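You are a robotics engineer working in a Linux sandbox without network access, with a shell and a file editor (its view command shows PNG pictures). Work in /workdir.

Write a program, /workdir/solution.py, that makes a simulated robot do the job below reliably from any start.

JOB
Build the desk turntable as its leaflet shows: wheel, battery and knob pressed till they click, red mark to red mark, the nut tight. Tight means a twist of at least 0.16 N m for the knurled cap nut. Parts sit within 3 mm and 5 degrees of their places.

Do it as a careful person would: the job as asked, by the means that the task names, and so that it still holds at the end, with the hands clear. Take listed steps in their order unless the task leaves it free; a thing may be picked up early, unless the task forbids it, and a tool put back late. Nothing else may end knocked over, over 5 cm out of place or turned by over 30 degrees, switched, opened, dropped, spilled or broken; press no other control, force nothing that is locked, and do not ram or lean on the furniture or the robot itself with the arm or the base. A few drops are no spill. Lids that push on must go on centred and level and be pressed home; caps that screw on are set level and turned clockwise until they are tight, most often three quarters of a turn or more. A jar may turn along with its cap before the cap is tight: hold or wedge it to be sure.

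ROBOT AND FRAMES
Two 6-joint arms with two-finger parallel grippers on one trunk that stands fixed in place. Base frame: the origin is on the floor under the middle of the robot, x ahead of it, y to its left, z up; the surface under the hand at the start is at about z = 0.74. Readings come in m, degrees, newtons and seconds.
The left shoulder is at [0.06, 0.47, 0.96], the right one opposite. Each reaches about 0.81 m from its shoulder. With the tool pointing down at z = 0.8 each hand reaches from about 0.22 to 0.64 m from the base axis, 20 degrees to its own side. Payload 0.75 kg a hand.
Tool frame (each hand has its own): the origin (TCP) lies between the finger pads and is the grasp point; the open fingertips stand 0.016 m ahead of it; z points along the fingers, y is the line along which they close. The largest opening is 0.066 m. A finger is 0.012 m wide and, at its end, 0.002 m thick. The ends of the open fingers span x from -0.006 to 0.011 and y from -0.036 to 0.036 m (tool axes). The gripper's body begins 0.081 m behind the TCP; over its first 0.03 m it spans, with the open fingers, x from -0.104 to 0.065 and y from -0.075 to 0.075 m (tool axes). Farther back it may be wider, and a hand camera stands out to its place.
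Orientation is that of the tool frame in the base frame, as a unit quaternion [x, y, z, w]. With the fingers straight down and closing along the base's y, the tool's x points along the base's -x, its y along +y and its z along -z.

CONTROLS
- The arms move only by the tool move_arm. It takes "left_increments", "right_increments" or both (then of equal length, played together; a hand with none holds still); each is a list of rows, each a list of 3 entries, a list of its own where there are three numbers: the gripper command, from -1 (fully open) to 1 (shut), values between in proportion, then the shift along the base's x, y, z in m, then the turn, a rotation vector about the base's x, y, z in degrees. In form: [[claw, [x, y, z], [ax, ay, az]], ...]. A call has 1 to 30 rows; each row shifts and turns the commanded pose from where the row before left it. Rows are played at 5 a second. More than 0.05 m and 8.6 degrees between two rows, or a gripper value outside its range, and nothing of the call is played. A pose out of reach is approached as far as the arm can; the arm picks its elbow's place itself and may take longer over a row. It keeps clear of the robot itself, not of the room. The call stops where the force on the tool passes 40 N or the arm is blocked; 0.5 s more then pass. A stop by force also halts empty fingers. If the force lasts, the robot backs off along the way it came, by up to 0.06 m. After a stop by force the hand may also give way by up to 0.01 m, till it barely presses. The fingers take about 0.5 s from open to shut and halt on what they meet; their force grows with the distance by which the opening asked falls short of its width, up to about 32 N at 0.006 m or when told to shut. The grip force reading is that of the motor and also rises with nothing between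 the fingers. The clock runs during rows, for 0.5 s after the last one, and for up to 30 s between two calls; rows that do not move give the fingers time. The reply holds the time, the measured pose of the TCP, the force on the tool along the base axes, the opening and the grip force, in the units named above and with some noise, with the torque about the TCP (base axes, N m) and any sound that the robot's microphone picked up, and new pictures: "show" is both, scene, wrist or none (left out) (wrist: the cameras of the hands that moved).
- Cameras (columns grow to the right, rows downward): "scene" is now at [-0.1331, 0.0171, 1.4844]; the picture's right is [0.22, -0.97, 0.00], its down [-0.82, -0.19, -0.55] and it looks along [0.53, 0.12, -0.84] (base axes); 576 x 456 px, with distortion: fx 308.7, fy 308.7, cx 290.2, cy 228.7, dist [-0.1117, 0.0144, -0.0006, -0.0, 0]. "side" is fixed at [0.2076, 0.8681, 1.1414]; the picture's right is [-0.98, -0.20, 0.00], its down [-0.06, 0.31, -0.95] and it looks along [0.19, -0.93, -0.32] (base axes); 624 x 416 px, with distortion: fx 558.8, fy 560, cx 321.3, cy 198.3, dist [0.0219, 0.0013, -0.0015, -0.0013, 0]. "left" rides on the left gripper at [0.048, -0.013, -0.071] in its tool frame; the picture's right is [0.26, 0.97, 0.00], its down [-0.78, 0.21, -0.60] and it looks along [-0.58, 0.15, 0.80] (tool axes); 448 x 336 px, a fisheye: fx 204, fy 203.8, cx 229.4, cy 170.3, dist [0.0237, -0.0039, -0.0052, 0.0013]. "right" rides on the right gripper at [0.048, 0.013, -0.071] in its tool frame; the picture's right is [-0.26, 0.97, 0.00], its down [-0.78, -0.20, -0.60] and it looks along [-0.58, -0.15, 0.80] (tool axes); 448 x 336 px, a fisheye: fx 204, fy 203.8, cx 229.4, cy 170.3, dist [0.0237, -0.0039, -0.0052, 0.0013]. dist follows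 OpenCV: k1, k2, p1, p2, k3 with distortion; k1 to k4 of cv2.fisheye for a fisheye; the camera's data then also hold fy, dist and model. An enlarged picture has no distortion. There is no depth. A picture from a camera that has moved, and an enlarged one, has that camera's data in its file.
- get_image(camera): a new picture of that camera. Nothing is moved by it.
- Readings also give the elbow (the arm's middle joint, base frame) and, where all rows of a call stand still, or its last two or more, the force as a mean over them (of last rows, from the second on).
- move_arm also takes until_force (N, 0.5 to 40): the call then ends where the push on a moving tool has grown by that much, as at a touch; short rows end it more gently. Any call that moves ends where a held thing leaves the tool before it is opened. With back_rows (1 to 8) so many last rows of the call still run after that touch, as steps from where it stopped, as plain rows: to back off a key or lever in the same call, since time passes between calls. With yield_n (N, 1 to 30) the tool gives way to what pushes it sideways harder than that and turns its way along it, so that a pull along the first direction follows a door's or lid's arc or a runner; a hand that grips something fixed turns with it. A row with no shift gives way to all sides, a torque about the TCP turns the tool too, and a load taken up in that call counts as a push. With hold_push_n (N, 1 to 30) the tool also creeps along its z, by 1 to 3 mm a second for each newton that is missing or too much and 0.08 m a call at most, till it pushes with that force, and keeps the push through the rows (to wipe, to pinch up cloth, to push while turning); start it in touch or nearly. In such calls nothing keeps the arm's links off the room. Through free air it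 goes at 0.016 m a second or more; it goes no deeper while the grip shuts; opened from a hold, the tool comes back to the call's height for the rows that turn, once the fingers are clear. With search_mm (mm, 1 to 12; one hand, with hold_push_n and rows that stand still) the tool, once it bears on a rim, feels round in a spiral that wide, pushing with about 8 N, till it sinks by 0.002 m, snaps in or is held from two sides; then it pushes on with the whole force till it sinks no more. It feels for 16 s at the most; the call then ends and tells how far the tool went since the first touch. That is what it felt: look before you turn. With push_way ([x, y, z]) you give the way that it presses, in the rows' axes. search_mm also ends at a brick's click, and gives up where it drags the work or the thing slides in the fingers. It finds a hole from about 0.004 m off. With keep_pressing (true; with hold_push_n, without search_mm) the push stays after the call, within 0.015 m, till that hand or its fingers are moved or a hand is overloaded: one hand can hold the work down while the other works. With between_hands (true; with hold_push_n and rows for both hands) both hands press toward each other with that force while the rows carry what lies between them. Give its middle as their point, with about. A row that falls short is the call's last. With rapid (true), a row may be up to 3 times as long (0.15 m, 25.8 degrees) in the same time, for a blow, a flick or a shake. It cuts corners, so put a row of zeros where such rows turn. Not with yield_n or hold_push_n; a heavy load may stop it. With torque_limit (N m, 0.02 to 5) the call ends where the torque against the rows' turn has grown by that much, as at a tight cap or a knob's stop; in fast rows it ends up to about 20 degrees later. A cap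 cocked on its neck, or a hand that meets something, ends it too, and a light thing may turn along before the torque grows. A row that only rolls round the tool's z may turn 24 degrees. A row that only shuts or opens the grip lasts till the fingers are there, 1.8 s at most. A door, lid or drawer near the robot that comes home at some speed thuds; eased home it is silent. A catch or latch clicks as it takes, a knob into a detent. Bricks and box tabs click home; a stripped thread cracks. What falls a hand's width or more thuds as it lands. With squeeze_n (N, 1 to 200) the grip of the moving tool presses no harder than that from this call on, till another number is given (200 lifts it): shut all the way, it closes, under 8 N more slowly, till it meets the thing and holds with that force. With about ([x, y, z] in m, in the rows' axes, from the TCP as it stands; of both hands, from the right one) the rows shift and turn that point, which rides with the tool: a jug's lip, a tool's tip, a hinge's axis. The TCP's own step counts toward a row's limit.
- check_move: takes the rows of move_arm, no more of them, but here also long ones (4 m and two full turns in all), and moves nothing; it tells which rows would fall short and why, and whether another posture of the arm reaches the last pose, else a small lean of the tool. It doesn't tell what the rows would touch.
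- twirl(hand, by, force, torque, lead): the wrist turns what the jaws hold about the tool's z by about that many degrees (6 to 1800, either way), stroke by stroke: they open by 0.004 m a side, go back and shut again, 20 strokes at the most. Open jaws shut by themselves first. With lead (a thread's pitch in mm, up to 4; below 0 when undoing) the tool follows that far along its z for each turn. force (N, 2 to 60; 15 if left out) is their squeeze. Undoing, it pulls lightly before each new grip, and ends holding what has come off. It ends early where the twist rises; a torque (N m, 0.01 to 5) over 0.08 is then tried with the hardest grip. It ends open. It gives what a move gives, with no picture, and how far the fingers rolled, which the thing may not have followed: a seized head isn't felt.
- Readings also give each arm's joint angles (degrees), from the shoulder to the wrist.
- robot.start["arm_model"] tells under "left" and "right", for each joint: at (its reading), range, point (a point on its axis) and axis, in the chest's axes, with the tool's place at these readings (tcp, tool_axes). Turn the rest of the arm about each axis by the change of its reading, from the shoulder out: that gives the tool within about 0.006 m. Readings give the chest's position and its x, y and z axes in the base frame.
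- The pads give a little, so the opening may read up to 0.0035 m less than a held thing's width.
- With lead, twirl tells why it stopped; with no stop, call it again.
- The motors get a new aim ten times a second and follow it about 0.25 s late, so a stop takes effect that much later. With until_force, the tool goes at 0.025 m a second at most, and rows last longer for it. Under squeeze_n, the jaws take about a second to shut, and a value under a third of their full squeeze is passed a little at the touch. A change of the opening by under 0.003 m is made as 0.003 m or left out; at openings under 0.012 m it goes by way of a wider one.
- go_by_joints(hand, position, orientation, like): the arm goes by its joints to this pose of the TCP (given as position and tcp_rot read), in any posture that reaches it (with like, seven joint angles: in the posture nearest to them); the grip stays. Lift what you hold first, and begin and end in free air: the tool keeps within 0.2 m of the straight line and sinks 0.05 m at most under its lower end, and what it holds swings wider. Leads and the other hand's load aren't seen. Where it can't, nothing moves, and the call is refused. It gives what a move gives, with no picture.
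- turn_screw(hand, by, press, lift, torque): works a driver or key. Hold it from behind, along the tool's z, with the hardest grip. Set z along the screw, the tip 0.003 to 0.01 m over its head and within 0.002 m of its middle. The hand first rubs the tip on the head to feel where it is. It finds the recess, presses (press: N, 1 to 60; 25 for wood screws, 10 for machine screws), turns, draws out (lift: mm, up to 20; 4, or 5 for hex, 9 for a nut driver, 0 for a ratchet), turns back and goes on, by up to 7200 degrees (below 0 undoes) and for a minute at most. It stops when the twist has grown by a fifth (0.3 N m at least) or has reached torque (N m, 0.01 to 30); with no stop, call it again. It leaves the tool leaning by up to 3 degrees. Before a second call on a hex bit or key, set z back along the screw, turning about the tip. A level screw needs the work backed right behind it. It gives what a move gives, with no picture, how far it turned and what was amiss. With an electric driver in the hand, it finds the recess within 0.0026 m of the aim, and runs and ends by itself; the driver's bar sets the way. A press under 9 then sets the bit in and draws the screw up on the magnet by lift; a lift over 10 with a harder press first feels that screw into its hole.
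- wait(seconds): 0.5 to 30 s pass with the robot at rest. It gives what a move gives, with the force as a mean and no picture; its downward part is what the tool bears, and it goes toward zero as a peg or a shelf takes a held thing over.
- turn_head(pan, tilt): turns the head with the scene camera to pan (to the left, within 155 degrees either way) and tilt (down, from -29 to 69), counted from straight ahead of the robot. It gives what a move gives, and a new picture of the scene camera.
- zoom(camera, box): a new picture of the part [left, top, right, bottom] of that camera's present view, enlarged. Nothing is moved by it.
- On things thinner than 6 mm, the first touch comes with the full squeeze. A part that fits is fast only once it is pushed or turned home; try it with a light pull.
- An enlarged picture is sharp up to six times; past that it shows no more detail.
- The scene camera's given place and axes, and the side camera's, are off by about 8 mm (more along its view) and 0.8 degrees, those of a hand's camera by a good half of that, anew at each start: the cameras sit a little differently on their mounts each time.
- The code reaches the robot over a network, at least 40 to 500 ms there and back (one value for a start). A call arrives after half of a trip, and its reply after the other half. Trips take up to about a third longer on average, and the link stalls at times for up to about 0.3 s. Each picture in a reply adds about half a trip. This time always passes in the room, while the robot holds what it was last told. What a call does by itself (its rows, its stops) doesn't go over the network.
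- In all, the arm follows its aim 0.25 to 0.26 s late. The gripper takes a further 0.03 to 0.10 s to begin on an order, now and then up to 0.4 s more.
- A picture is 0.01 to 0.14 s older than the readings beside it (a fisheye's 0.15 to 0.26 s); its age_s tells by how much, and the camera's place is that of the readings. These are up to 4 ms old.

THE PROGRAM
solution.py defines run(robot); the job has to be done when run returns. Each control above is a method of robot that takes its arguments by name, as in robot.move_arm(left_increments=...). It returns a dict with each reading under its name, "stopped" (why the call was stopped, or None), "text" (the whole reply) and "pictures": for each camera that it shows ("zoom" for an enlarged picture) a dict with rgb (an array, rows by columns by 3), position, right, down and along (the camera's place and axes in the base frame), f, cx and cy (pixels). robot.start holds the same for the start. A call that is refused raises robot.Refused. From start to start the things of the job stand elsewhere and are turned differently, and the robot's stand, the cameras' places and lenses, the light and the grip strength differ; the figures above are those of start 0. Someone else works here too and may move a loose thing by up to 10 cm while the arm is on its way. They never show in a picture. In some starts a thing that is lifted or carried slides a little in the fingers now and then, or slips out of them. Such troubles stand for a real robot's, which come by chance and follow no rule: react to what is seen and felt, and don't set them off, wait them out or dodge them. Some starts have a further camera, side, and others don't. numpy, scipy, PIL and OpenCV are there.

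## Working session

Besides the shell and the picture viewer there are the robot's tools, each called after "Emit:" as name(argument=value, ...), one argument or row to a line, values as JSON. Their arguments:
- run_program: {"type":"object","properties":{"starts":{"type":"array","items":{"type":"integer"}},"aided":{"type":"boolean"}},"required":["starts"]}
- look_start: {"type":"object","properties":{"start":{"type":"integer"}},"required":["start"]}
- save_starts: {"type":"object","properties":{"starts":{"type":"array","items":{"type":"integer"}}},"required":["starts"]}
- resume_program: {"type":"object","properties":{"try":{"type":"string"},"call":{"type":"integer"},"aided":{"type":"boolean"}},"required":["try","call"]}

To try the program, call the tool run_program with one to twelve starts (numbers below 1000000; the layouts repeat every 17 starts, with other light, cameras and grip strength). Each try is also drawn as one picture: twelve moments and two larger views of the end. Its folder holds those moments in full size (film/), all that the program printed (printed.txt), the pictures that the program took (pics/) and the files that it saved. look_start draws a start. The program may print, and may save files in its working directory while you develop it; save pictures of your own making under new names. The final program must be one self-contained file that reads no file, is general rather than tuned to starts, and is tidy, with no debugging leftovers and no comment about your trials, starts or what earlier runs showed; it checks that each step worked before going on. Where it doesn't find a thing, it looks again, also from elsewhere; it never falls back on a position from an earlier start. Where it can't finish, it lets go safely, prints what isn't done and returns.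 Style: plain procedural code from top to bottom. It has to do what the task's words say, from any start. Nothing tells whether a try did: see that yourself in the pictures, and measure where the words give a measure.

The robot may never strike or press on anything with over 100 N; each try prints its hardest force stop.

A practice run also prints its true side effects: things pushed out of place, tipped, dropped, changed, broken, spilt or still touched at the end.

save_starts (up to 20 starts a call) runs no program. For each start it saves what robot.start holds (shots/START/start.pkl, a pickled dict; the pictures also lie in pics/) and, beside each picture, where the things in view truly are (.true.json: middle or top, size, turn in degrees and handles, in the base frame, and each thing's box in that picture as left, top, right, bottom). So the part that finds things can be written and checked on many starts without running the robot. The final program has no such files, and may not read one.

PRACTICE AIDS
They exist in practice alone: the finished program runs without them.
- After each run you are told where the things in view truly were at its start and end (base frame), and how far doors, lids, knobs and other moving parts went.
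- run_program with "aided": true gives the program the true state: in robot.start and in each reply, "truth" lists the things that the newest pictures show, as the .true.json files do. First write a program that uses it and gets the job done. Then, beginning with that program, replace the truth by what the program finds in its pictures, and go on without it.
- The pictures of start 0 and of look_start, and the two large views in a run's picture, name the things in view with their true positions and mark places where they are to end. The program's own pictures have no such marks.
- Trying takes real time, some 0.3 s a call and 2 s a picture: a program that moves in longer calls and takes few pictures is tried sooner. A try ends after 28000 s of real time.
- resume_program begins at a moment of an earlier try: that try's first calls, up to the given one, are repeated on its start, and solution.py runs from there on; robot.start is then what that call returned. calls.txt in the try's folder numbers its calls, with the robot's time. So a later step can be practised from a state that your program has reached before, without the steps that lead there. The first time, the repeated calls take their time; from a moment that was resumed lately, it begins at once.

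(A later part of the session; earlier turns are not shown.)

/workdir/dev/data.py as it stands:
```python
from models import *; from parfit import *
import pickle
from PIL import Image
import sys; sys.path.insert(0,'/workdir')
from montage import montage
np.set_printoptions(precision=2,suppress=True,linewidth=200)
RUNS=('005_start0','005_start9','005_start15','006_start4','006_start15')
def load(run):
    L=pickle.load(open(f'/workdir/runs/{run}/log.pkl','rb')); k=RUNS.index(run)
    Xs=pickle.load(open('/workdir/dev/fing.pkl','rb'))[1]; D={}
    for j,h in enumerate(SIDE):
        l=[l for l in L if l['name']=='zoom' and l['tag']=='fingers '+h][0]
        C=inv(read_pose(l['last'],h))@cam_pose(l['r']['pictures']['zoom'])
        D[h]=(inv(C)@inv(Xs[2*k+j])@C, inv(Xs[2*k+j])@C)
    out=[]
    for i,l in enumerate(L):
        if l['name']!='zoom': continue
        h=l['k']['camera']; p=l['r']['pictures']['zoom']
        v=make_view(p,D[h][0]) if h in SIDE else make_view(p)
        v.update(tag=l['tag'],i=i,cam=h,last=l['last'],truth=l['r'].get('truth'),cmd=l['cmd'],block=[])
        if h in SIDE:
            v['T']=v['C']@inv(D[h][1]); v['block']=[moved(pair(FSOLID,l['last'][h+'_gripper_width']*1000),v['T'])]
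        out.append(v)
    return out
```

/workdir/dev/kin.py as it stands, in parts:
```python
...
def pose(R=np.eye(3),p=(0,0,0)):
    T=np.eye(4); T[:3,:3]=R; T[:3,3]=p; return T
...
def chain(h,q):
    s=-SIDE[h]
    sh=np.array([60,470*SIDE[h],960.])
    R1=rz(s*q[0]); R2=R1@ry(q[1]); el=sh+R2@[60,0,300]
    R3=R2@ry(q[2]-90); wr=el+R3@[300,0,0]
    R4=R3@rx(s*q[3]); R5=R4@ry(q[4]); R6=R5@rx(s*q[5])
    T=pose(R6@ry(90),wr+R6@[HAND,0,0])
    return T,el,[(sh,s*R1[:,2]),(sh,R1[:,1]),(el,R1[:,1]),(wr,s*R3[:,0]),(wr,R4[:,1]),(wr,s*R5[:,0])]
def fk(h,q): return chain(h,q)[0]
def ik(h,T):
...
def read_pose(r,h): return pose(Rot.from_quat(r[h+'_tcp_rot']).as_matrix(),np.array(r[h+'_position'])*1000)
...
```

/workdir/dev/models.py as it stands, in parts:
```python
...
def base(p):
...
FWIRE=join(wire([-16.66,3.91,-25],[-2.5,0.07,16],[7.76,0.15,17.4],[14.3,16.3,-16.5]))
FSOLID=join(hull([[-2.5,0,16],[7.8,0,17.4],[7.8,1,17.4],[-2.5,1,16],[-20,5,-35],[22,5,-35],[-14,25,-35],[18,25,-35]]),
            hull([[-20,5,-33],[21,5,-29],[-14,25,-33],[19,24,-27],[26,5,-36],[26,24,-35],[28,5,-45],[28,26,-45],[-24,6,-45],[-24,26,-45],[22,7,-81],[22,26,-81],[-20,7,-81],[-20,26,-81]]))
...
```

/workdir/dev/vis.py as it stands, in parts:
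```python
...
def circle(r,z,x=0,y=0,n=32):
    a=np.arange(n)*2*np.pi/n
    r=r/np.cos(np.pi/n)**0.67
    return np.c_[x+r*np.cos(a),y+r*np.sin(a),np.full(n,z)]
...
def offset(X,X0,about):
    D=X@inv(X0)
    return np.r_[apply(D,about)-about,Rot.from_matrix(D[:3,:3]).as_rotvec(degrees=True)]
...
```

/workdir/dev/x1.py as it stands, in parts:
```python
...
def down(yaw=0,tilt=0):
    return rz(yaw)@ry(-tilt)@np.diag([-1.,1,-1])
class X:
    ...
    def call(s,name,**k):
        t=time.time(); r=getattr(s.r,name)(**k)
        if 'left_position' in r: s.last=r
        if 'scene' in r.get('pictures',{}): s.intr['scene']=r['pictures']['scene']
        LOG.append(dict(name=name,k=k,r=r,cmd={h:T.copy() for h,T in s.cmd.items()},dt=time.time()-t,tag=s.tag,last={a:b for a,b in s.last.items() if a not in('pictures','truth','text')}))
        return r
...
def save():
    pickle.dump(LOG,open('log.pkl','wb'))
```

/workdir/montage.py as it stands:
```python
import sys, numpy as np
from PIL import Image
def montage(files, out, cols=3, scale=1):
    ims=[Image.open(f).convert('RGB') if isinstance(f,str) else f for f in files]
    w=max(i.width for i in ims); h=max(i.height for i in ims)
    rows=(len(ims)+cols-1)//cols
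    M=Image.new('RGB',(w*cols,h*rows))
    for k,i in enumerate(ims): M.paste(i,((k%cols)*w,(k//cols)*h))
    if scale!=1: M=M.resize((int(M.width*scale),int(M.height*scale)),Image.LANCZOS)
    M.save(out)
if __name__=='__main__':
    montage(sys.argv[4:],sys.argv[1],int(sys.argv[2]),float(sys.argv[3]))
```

View /workdir/v/a.png

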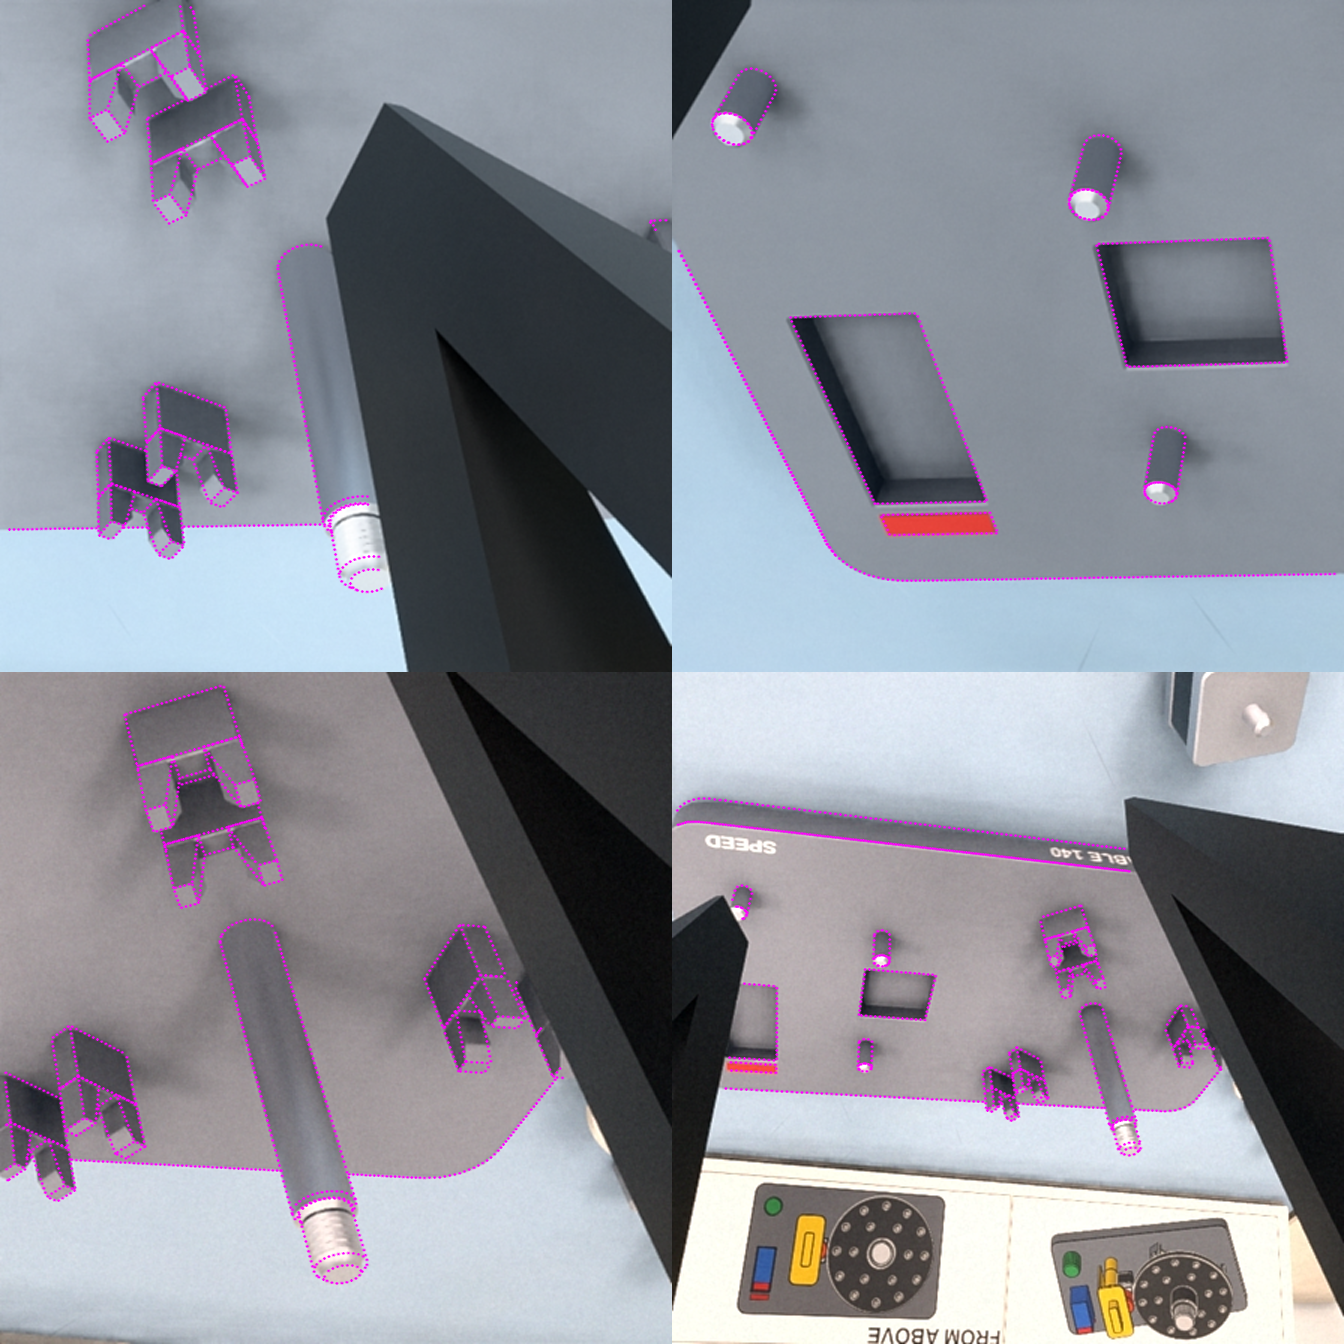

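```bash
cd /workdir; cat > t4.py <<'E'
import sys; sys.path.insert(0,'dev')
from data import *
from scipy.optimize import least_squares
p,G=pickle.load(open('dev/base.pkl','rb'))
for run in ('005_start0','005_start9','005_start15'):
  for h in SIDE:
    g=[x for x in G if x[0]==run+h]
    X0=g[0][2]
    obs=[]
    for name,X,_,q,T,last,cmd in g:
        Ttrue=X0@inv(X)@T
        qr=ik(h,T); qt=ik(h,Ttrue); qc=ik(h,cmd[h])
        obs.append((qr,Ttrue,qc))
        if run=='005_start15': print(h,'q',qr.round(0),'err',offset(Ttrue,T,T[:3,3]).round(1),'dq',(qt-qr).round(2),'cmd-q',(qc-qr).round(1))
    def res(x):
        out=[]
        for qr,Tt,qc in obs:
            T=pose(rz(x[6]),x[7:10])@fk(h,qr+x[:6])@pose(p=[x[10],0,x[11]])
            out.append(offset(T,Tt,Tt[:3,3])*[1,1,1,4,4,4])
        return np.r_[np.ravel(out),x[:6]/10,x[6]*3,x[7:10],x[10:]/5]
    s=least_squares(res,np.zeros(12)); print(run,h,s.x,'rms',(s.fun[:6*len(obs)].reshape(-1,6).std(0)/[1,1,1,4,4,4]))
E
python3 t4.py
```

```text
005_start0 left [-1.12  0.05  0.1   1.36  1.33  1.32 -0.38  0.42  0.02  0.04  0.29 -1.1 ] rms [0.16 0.22 0.34 0.11 0.11 0.04]
005_start0 right [-0.81  0.4  -0.82  0.22  2.61  0.36  0.49  0.48  0.44  0.01  0.16 -0.91] rms [0.33 0.45 0.65 0.15 0.08 0.07]
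005_start9 left [ 0.79 -0.33  0.31 -0.46 -1.53 -3.8   0.27 -0.26  0.34  0.09  0.93  1.4 ] rms [0.28 0.33 0.42 0.12 0.07 0.06]
005_start9 right [-0.57 -0.24  0.75  2.17 -1.06  4.26 -0.16 -0.07 -0.84  0.09 -0.57 -1.16] rms [0.31 0.68 0.61 0.26 0.1  0.06]
left q [ 42.  23.  96.   9.  49. -30.] err [-0.8 -0.3 -0.   0.2 -0.5 -1.6] dq [ 0.19 -0.11  0.19 -0.29 -0.18 -1.36] cmd-q [ 1.   0.4 -0.1 -1.8 -1.   1.7]
left q [51. 35. 73.  0. 71. 18.] err [-1.  -0.8  0.8 -0.1  0.  -1.7] dq [ 0.1  -0.07 -0.04  0.11  0.07 -1.59] cmd-q [ 0.5  0.8 -1.1 -0.5  0.6  0.9]
left q [ 43.  35.  75.   2.  71. -29.] err [-0.8 -0.2  0.2  0.1 -0.2 -1.6] dq [ 0.18 -0.11  0.14 -0.26 -0.04 -1.35] cmd-q [ 0.6 -0.3  0.8 -1.5 -1.   1.1]
left q [58. 36. 72. -5. 66. 41.] err [-1.6 -0.8  0.5 -0.2 -0.2 -1.7] dq [ 0.16 -0.33  0.51  0.06 -0.56 -1.53] cmd-q [ 0.1  1.  -1.1 -0.2  0.4  0.5]
left q [58. 54. 36. -2. 89. 64.] err [-1.6 -1.2  0.5 -0.3 -0.1 -1.6] dq [ 0.14 -0.51  0.9   0.15 -0.77 -1.44] cmd-q [ 0.   1.2 -1.6  0.6  0.6  0.1]
left q [ 47.  32.  86.   3.  55. -12.] err [-1.  -0.3  0.2  0.1 -0.3 -1.7] dq [ 0.15 -0.12  0.17 -0.12 -0.1  -1.5 ] cmd-q [ 0.3 -1.9  0.6 -1.5 -0.7  1.2]
left q [ 59.  29.  89. -10.  53.  46.] err [-1.4 -1.  -0.3 -0.1 -0.2 -1.8] dq [ 0.14 -0.17  0.39  0.12 -0.61 -1.68] cmd-q [ 0.3 -1.2 -0.7 -0.1  0.5  0.4]
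left q [ 45.  27.  95.   5.  47. -15.] err [-1.1 -0.6  0.   0.2 -0.5 -1.7] dq [ 0.24 -0.1   0.18 -0.32 -0.19 -1.31] cmd-q [ 0.5 -1.1  0.1 -2.  -0.2  1.7]
left q [53. 28. 82. -1. 66. 16.] err [-0.9 -0.6  0.8 -0.  -0.  -1.7] dq [ 0.08 -0.11  0.03  0.14  0.02 -1.66] cmd-q [ 0.6  0.8 -0.6 -0.6  0.2  0.8]
left q [ 65.  42.  68. -20.  66.  81.] err [-1.9 -1.9  0.6  0.1  0.  -1.7] dq [ 0.21 -0.21  0.26  0.09 -0.47 -1.49] cmd-q [ 0.2  0.8 -1.6  0.6  1.  -0. ]
left q [54. 27. 93. -5. 51. 26.] err [-1.4 -0.9  0.2 -0.  -0.2 -1.8] dq [ 0.13 -0.15  0.24  0.17 -0.3  -1.74] cmd-q [ 0.2 -1.1 -0.6 -0.7  0.4  0.8]
left q [49. 33. 79.  1. 65.  3.] err [-1.2 -0.8  0.2 -0.1 -0.2 -1.7] dq [ 0.18 -0.16  0.23 -0.05 -0.24 -1.5 ] cmd-q [ 0.3  0.8 -1.1 -1.1  0.4  0.9]
left q [ 48.  19. 108.   3.  38.  -4.] err [-1.1 -0.6  0.9  0.2 -0.3 -1.7] dq [ 0.14 -0.13  0.01  0.07  0.13 -1.7 ] cmd-q [ 0.4 -1.1 -0.2 -1.7 -0.4  1.8]
left q [ 42.  31.  76.   4.  70. -39.] err [-0.5  0.1  0.2  0.2 -0.3 -1.6] dq [ 0.15 -0.1   0.13 -0.33 -0.05 -1.32] cmd-q [ 0.6  0.3 -0.  -1.8 -1.   1.1]
005_start15 left [ 0.15 -0.06  0.14 -0.06 -0.24 -1.45 -0.07  0.09  0.08  0.1   0.86 -0.44] rms [0.15 0.27 0.33 0.19 0.09 0.06]
right q [56. 47. 52. -1. 79. 35.] err [-2.6  2.3  3.7  1.5  1.1 -1.7] dq [-0.25 -0.64  0.5   1.73 -0.44  1.16] cmd-q [ 0.2  1.5 -2.5 -0.4  1.1  0. ]
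right q [ 49.  47.  55.   3.  77. -26.] err [-1.1  1.1  3.2  1.3  0.8 -1.7] dq [-0.37 -0.65  0.66  1.51 -0.56  0.99] cmd-q [ 0.2 -2.2  0.2 -1.1 -0.7  0.5]
right q [ 47.  49.  45.   3.  85. -39.] err [-1.1  0.7  2.9  1.3  0.5 -1.5] dq [-0.33 -0.97  1.34  1.31 -1.06  1.01] cmd-q [ 0.3 -0.1  0.3 -1.7 -1.1  0.3]
right q [60. 36. 75. -6. 62. 36.] err [-2.6  2.2  3.5  1.7  1.1 -1.8] dq [-0.24 -0.64  0.41  1.77 -0.56  0.95] cmd-q [ 0.2 -1.5 -0.6 -0.4  0.5  0.8]
right q [ 70.  48.  57. -21.  66.  70.] err [-3.3  2.4  3.3  1.9  1.5 -1.6] dq [-0.18 -0.62  0.23  1.84 -0.53  1.22] cmd-q [ 0.1  0.5 -0.4  0.3  0.3  0.3]
right q [ 45.  47.  50.   4.  81. -48.] err [-0.6  0.8  2.8  1.3  0.5 -1.5] dq [-0.33 -0.77  0.99  1.26 -0.88  0.96] cmd-q [ 0.4 -0.7  1.2 -1.5 -1.7  0.6]
right q [ 47.  40.  72.   6.  62. -26.] err [-0.8  1.7  2.8  1.4  0.7 -1.8] dq [-0.3  -0.51  0.53  1.53 -0.64  0.89] cmd-q [ 0.9 -2.2  0.3 -1.7 -0.7  1.8]
right q [ 45.  33.  88.  12.  47. -33.] err [-0.1  1.6  2.8  1.3  0.7 -2. ] dq [-0.25 -0.4   0.37  1.55 -0.55  0.85] cmd-q [ 0.5 -2.   0.1 -1.8 -0.7  1.8]
right q [54. 48. 53. -0. 75. 12.] err [-2.1  1.8  3.5  1.5  1.1 -1.7] dq [-0.3  -0.72  0.73  1.71 -0.64  1.03] cmd-q [ 0.5  1.  -1.7 -0.8  1.1  0.5]
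right q [ 62.  35.  80. -11.  55.  44.] err [-2.4  2.9  3.4  1.7  1.2 -1.9] dq [-0.19 -0.45  0.02  1.83 -0.35  1.03] cmd-q [ 0.4 -1.1 -1.2 -0.5  0.9  0.8]
right q [ 45.  32.  86.  10.  51. -32.] err [ 0.   1.4  2.6  1.4  0.8 -1.8] dq [-0.36 -0.35  0.3   1.64 -0.44  0.67] cmd-q [ 0.4 -0.5 -0.7 -1.5 -0.5  1.3]
right q [57. 36. 73. -1. 60. 11.] err [-1.9  2.1  3.5  1.5  1.1 -1.7] dq [-0.23 -0.51  0.29  1.65 -0.44  1.  ] cmd-q [ 0.4  1.4 -2.1 -1.2  1.2  1.1]
right q [ 40.  38.  66.   8.  72. -57.] err [ 0.3  0.7  2.9  1.2  0.5 -1.6] dq [-0.4  -0.46  0.42  1.28 -0.5   0.84] cmd-q [ 0.3  0.2 -0.  -1.5 -1.3  0.5]
right q [55. 38. 68. -1. 69. 16.] err [-1.9  1.8  3.4  1.6  1.  -1.8] dq [-0.31 -0.61  0.49  1.73 -0.55  0.96] cmd-q [ 0.7  0.9 -1.9 -0.9  1.   1. ]
005_start15 right [-0.24 -0.23 -0.38  1.51 -0.06  1.08 -0.03 -0.01 -0.17 -0.02  2.12  0.82] rms [0.32 0.4  0.87 0.17 0.14 0.07]
```

```bash
cd /workdir
cat > solution.py <<'E'
import sys; sys.path.insert(0,'/workdir/dev')
from x1 import *
def run(robot):
    x=X(robot)
    go=lambda *a,**k: x.go(*a,quiet=True,**k)
    go('right',[300,-420,1020],down(0))
    h='left'
    for P,yaw,tilt in (([330,200,860],-45,0),([430,30,870],-50,15),([520,-20,900],-45,30)):
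        go(h,P,down(yaw,tilt)); q0=ik(h,x.cmd[h]); x.tag='sweep'
        off=0
        for st in [0.6]*6+[-0.6]*12+[0.6]*9+[0]*2+[-0.15]*6:
            off+=st
            T=fk(h,q0+off*np.array([0.5,1,-1,1,0.8,0.8])); go(h,T[:3,3],T[:3,:3])
        x.tag=''
    go(h,[330,300,860],down(-30)); x.g[h]=1
    go(h,[330,300,780],down(-30),still=2); x.tag='press'
    for z in list(range(775,715,-4))+list(range(719,790,6)):
        r=go(h,[330,300,z],down(-30),still=2)
        if r['stopped']: print(r['text']); break
    x.tag='until'
    go(h,[330,300,790],down(-30))
    r=go(h,[330,300,730],down(-30),step=5,until_force=4); print(r['text'])
    x.call('wait',seconds=1)
    r=x.call('move_arm',left_increments=[[1,[0,0,0],[0,0,0]]]*5,hold_push_n=15); print(r['text'])
    x.call('wait',seconds=1)
    r=x.call('move_arm',left_increments=[[1,[0,0,0.01],[0,0,0]]]*4); print(r['left_position'])
    save()
E
```

```text
(no output)
```

Emit:
run_program(
  starts=[0],
)

```text
start 0: the program ran to its end; ended at 129 s after 128 calls; force stops 1, the hardest at 48 N; side effects: none; picture: runs/007_start0/film.png
truly, at the start (base frame, m): turntable base middle [0.54, 0.07, 0.781], turned -92.0 degrees; roller middle [0.498, 0.353, 0.752], turned -3.0 degrees; roller middle [0.425, 0.349, 0.752], turned 26.0 degrees; roller middle [0.439, 0.22, 0.753], turned 10.0 degrees; brass bearing middle [0.367, 0.147, 0.754], turned -140.0 degrees; stepper motor middle [0.395, 0.082, 0.76], turned -71.0 degrees; dotted platter middle [0.503, -0.162, 0.755], turned -92.0 degrees; wheel guard middle [0.373, -0.143, 0.768], turned -143.0 degrees; drive wheel middle [0.315, -0.06, 0.747], turned 167.0 degrees; knurled cap nut middle [0.288, -0.01, 0.748], turned 14.0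 degrees; battery pack middle [0.385, 0.009, 0.751], turned -29.0 degrees; speed knob middle [0.303, 0.171, 0.75], turned 161.0 degrees; white plug middle [0.346, -0.329, 0.746], turned 0.0 degrees; white plug middle [0.3, -0.329, 0.746], turned 0.0 degrees; green plug middle [0.405, -0.329, 0.745], turned 0.0 degrees; green plug middle [0.451, -0.329, 0.745], turned 0.0 degrees
truly, at the end (base frame, m): turntable base middle [0.54, 0.07, 0.781], turned -92.0 degrees; roller middle [0.498, 0.353, 0.752], turned -3.0 degrees; roller middle [0.425, 0.349, 0.752], turned 26.0 degrees; roller middle [0.439, 0.22, 0.753], turned 10.0 degrees; brass bearing middle [0.367, 0.147, 0.754], turned -140.0 degrees; stepper motor middle [0.395, 0.082, 0.76], turned -71.0 degrees; dotted platter middle [0.503, -0.162, 0.755], turned -92.0 degrees; wheel guard middle [0.373, -0.143, 0.768], turned -143.0 degrees; drive wheel middle [0.315, -0.06, 0.747], turned 167.0 degrees; knurled cap nut middle [0.288, -0.01, 0.748], turned 14.0 degrees; battery pack middle [0.385, 0.009, 0.751], turned -29.0 degrees; speed knob middle [0.303, 0.171, 0.75], turned 161.0 degrees; roller holder middle [0.485, 0.28, 0.756], turned -86.0 degrees; copper heat sink middle [0.458, 0.55, 0.757], turned -84.0 degrees; white lead middle [0.323, -0.444, 0.743]; white plug middle [0.3, -0.329, 0.746], turned 0.0 degrees
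_force: 0.0
right_joint angles: [11.4, -21.4, 0.0, 118.4, 0.6, 82.9, 11.3]
right_elbow: [0.007, -0.4809, 1.2608]
left joints allow a turn about the tool's z of: [170.0, -170.0]
chest position: [0.0001, 0.0001, 0.9601]
chest axes: [[1.0, 0.0, 0.0], [0.0, 1.0, -0.0001], [0.0, 0.0001, 1.0]]
head pan, tilt: [13.0, 56.9]
stops so far: 1, the hardest at 48 N
stopped in row 3 (left hand): the force on the tool passed its limit at 48 N (the readings are from after the stop); the commanded pose is now the measured one
time_s: 122.6
left_position: [0.3332, 0.2995, 0.7556]
left_tcp_rot: [0.255, 0.967, -0.01, 0.009]
left_wrist_force: [0.3, 0.4, 0.1]
left_wrist_torque: [-0.1, -0.17, 0.01]
left_gripper_width: 0.0
left_grasp_force: 0.1
left_joint angles: [31.4, 22.1, 0.0, 128.0, 1.8, 28.6, 0.2]
left_elbow: [0.2039, 0.3819, 1.2151]
right_position: [0.2989, -0.4197, 1.0246]
right_tcp_rot: [0.0, 1.0, 0.005, 0.0]
right_wrist_force: [-0.9, 0.4, -0.2]
right_wrist_torque: [-0.01, 0.0, 0.01]
right_gripper_width: 0.066
right_grasp_force: 0.1
right_joint angles: [11.4, -21.4, 0.0, 118.4, 0.6, 82.9, 11.3]
right_elbow: [0.007, -0.4809, 1.2608]
left joints allow a turn about the tool's z of: [170.0, -170.0]
chest position: [0.0001, 0.0, 0.9601]
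chest axes: [[1.0, 0.0, 0.0], [0.0, 1.0, 0.0], [0.0, 0.0, 1.0]]
head pan, tilt: [13.0, 56.9]
stops so far: 1, the hardest at 48 N
stopped in row 12 (left hand): the force on the tool changed by as much as was asked; the commanded pose now lies on the row's line, as far along as the tool got
time_s: 126.0
left_position: [0.334, 0.2994, 0.7555]
left_tcp_rot: [0.256, 0.967, -0.011, 0.01]
left_wrist_force: [-5.9, 4.0, 18.7]
left_mean force: [-7.78, 5.58, 22.41]
left_wrist_torque: [0.08, 0.06, 0.01]
left_gripper_width: 0.0
left_grasp_force: 0.8
left_joint angles: [31.4, 22.2, 0.0, 127.9, 1.8, 28.5, 0.2]
left_elbow: [0.2039, 0.3819, 1.2151]
right_position: [0.2989, -0.4197, 1.0246]
right_tcp_rot: [0.0, 1.0, 0.005, 0.0]
right_wrist_force: [0.6, 0.4, 0.2]
right_mean force: [0.14, -0.22, -0.14]
right_wrist_torque: [-0.01, 0.0, 0.03]
right_gripper_width: 0.066
right_grasp_force: 0.0
right_joint angles: [11.4, -21.4, 0.0, 118.4, 0.6, 82.9, 11.3]
right_elbow: [0.007, -0.4809, 1.2608]
left joints allow a turn about the tool's z of: [170.0, -170.0]
chest position: [-0.0002, -0.0001, 0.9601]
chest axes: [[1.0, 0.0, 0.0004], [0.0, 1.0, 0.0001], [-0.0004, -0.0001, 1.0]]
head pan, tilt: [13.0, 56.9]
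stops so far: 1, the hardest at 48 N
[0.3279, 0.3024, 0.7823]
```

```bash
cd /workdir; cat > dev/plot.py <<'E'
import numpy as np, cv2
from PIL import Image
def panel(series,title,w=260,h=220):
    im=np.full((h,w,3),255,'u1'); allx=np.concatenate([np.asarray(s[0],float) for s in series]); ally=np.concatenate([np.asarray(s[1],float) for s in series])
    x0,x1,y0,y1=allx.min(),allx.max()+1e-6,ally.min(),ally.max()+1e-6
    f=lambda x,y:(int(35+(x-x0)/(x1-x0)*(w-45)),int(h-18-(y-y0)/(y1-y0)*(h-36)))
    if y0<0<y1: cv2.line(im,f(x0,0),f(x1,0),(200,200,200))
    if x0<0<x1: cv2.line(im,f(0,y0),f(0,y1),(200,200,200))
    for s,c in zip(series,[(200,0,0),(0,140,0),(0,0,220),(200,120,0),(150,0,150),(0,150,150)]*3):
        pts=[f(a,b) for a,b in zip(s[0],s[1])]
        for a,b in zip(pts,pts[1:]):
            if len(s)<3: cv2.line(im,a,b,c,1,cv2.LINE_AA)
        for a in pts: cv2.circle(im,a,2,c,-1)
    for t,p in ((title,(40,11)),(f'{y1:.2f}',(0,22)),(f'{y0:.2f}',(0,h-18)),(f'{x0:.2f}',(30,h-4)),(f'{x1:.2f}',(w-45,h-4))): cv2.putText(im,t,p,0,0.36,(0,0,0))
    return Image.fromarray(im)
E
cat > t5.py <<'E'
import sys; sys.path.insert(0,'dev')
from data import *; from plot import panel
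L=pickle.load(open('runs/007_start0/log.pkl','rb')); h='left'
def row(l):
    r=l['r']; q=ik(h,read_pose(r,h)); T,_,ax=chain(h,q); F=np.array(r[h+'_wrist_force']); M=np.array(r[h+'_wrist_torque'])
    tau=np.array([a@(np.cross(T[:3,3]-p,F)/1000+M) for p,a in ax])
    return np.r_[ik(h,l['cmd'][h]),q,tau,T[:3,3],F,l['cmd'][h][:3,3]]
S=np.array([row(l) for l in L if l['tag']=='sweep']).reshape(3,-1,27)
P=np.array([row(l) for l in L if l['tag']=='press'])
ims=[panel([(s[:,j]-s[5,j],s[:,j]-s[:,6+j]) for s in S],f'j{j} cmd-q vs cmd') for j in range(6)]
ims+=[panel([(s[:,j]-s[:,6+j],s[:,12+j]) for s in S],f'j{j} tau vs cmd-q') for j in range(6)]
ims+=[panel([(P[:,j]-P[:,6+j],P[:,12+j])],f'press j{j} tau vs cmd-q') for j in (1,2,4)]+[panel([(P[:,26],P[:,20])],'z vs cmd z'),panel([(P[:,26],P[:,21+k]) for k in range(3)],'F vs cmd z'),panel([(P[:,26],P[:,18]-330),(P[:,26],P[:,19]-300)],'xy vs cmd z')]
montage(ims,'v/a.png',6)
E
python3 t5.py; grep -v -E "^(right|chest|head|left_(elb|joint|gr|tcp))" runs/007_start0/printed.txt
```

```text
time_s: 118.0
left_position: [0.3291, 0.3011, 0.7557]
left_wrist_force: [-2.3, -0.2, -0.1]
left_mean force: [-12.5, 9.83, 38.7]
left_wrist_torque: [-0.12, -0.14, 0.06]
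left joints allow a turn about the tool's z of: [170.0, -170.0]
stops so far: 1, the hardest at 48 N
stopped in row 3 (left hand): the force on the tool passed its limit at 48 N (the readings are from after the stop); the commanded pose is now the measured one
time_s: 122.6
left_position: [0.3332, 0.2995, 0.7556]
left_wrist_force: [0.3, 0.4, 0.1]
left_wrist_torque: [-0.1, -0.17, 0.01]
left joints allow a turn about the tool's z of: [170.0, -170.0]
stops so far: 1, the hardest at 48 N
stopped in row 12 (left hand): the force on the tool changed by as much as was asked; the commanded pose now lies on the row's line, as far along as the tool got
time_s: 126.0
left_position: [0.334, 0.2994, 0.7555]
left_wrist_force: [-5.9, 4.0, 18.7]
left_mean force: [-7.78, 5.58, 22.41]
left_wrist_torque: [0.08, 0.06, 0.01]
left joints allow a turn about the tool's z of: [170.0, -170.0]
stops so far: 1, the hardest at 48 N
[0.3279, 0.3024, 0.7823]
```

View /workdir/v/a.png

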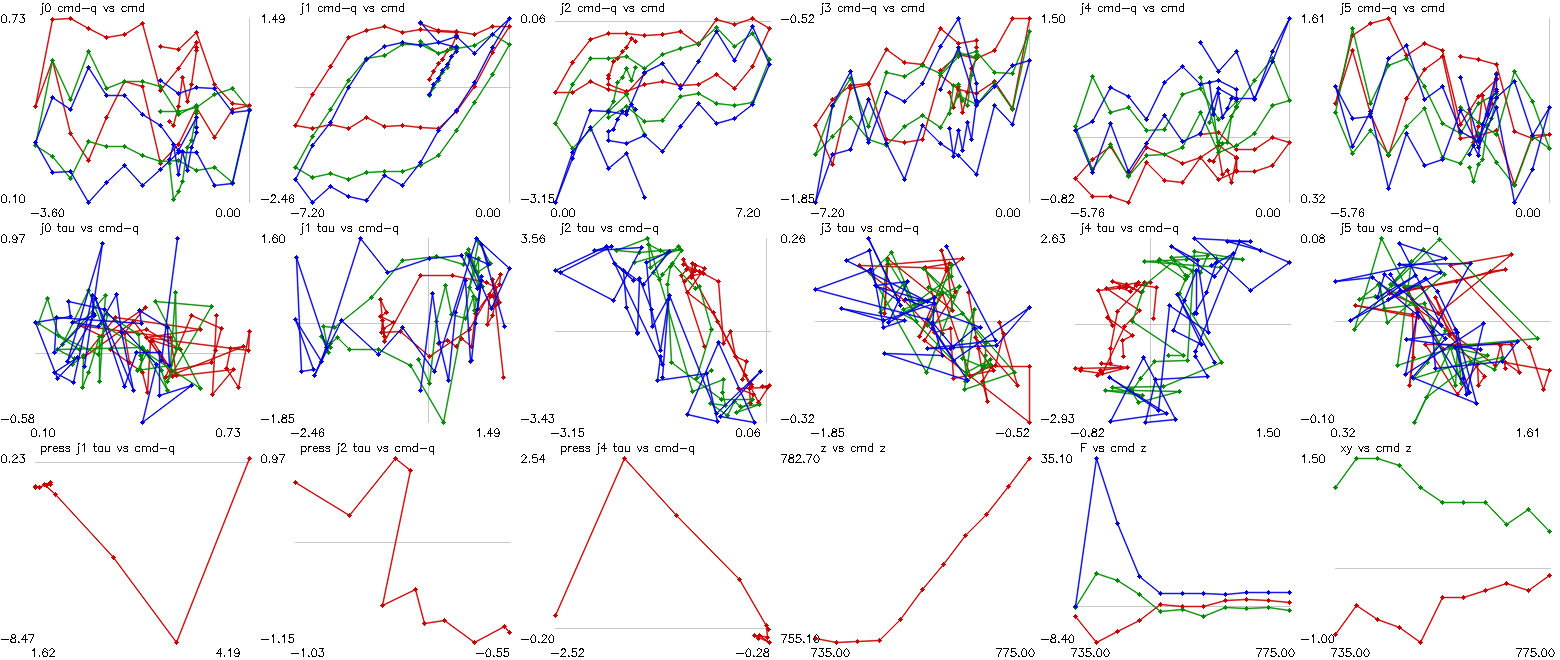

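```bash
cd /workdir; ls . dev runs; wc -l dev/*.py
```

```text
.:
dev
montage.py
pics
runs
shots
solution.py
start0
t1.py
t2.py
t3.py
t4.py
t5.py
v

dev:
__pycache__
base.pkl
data.py
fing.pkl
kin.py
models.py
ortho.py
parfit.py
plot.py
vis.py
x0.py
x1.py

runs:
002_start1
003_start0
004_start0
005_start0
005_start15
005_start9
006_start15
006_start4
007_start0
   24 dev/data.py
   41 dev/kin.py
   34 dev/models.py
   14 dev/ortho.py
   42 dev/parfit.py
   15 dev/plot.py
  143 dev/vis.py
   28 dev/x0.py
   44 dev/x1.py
  385 total
```

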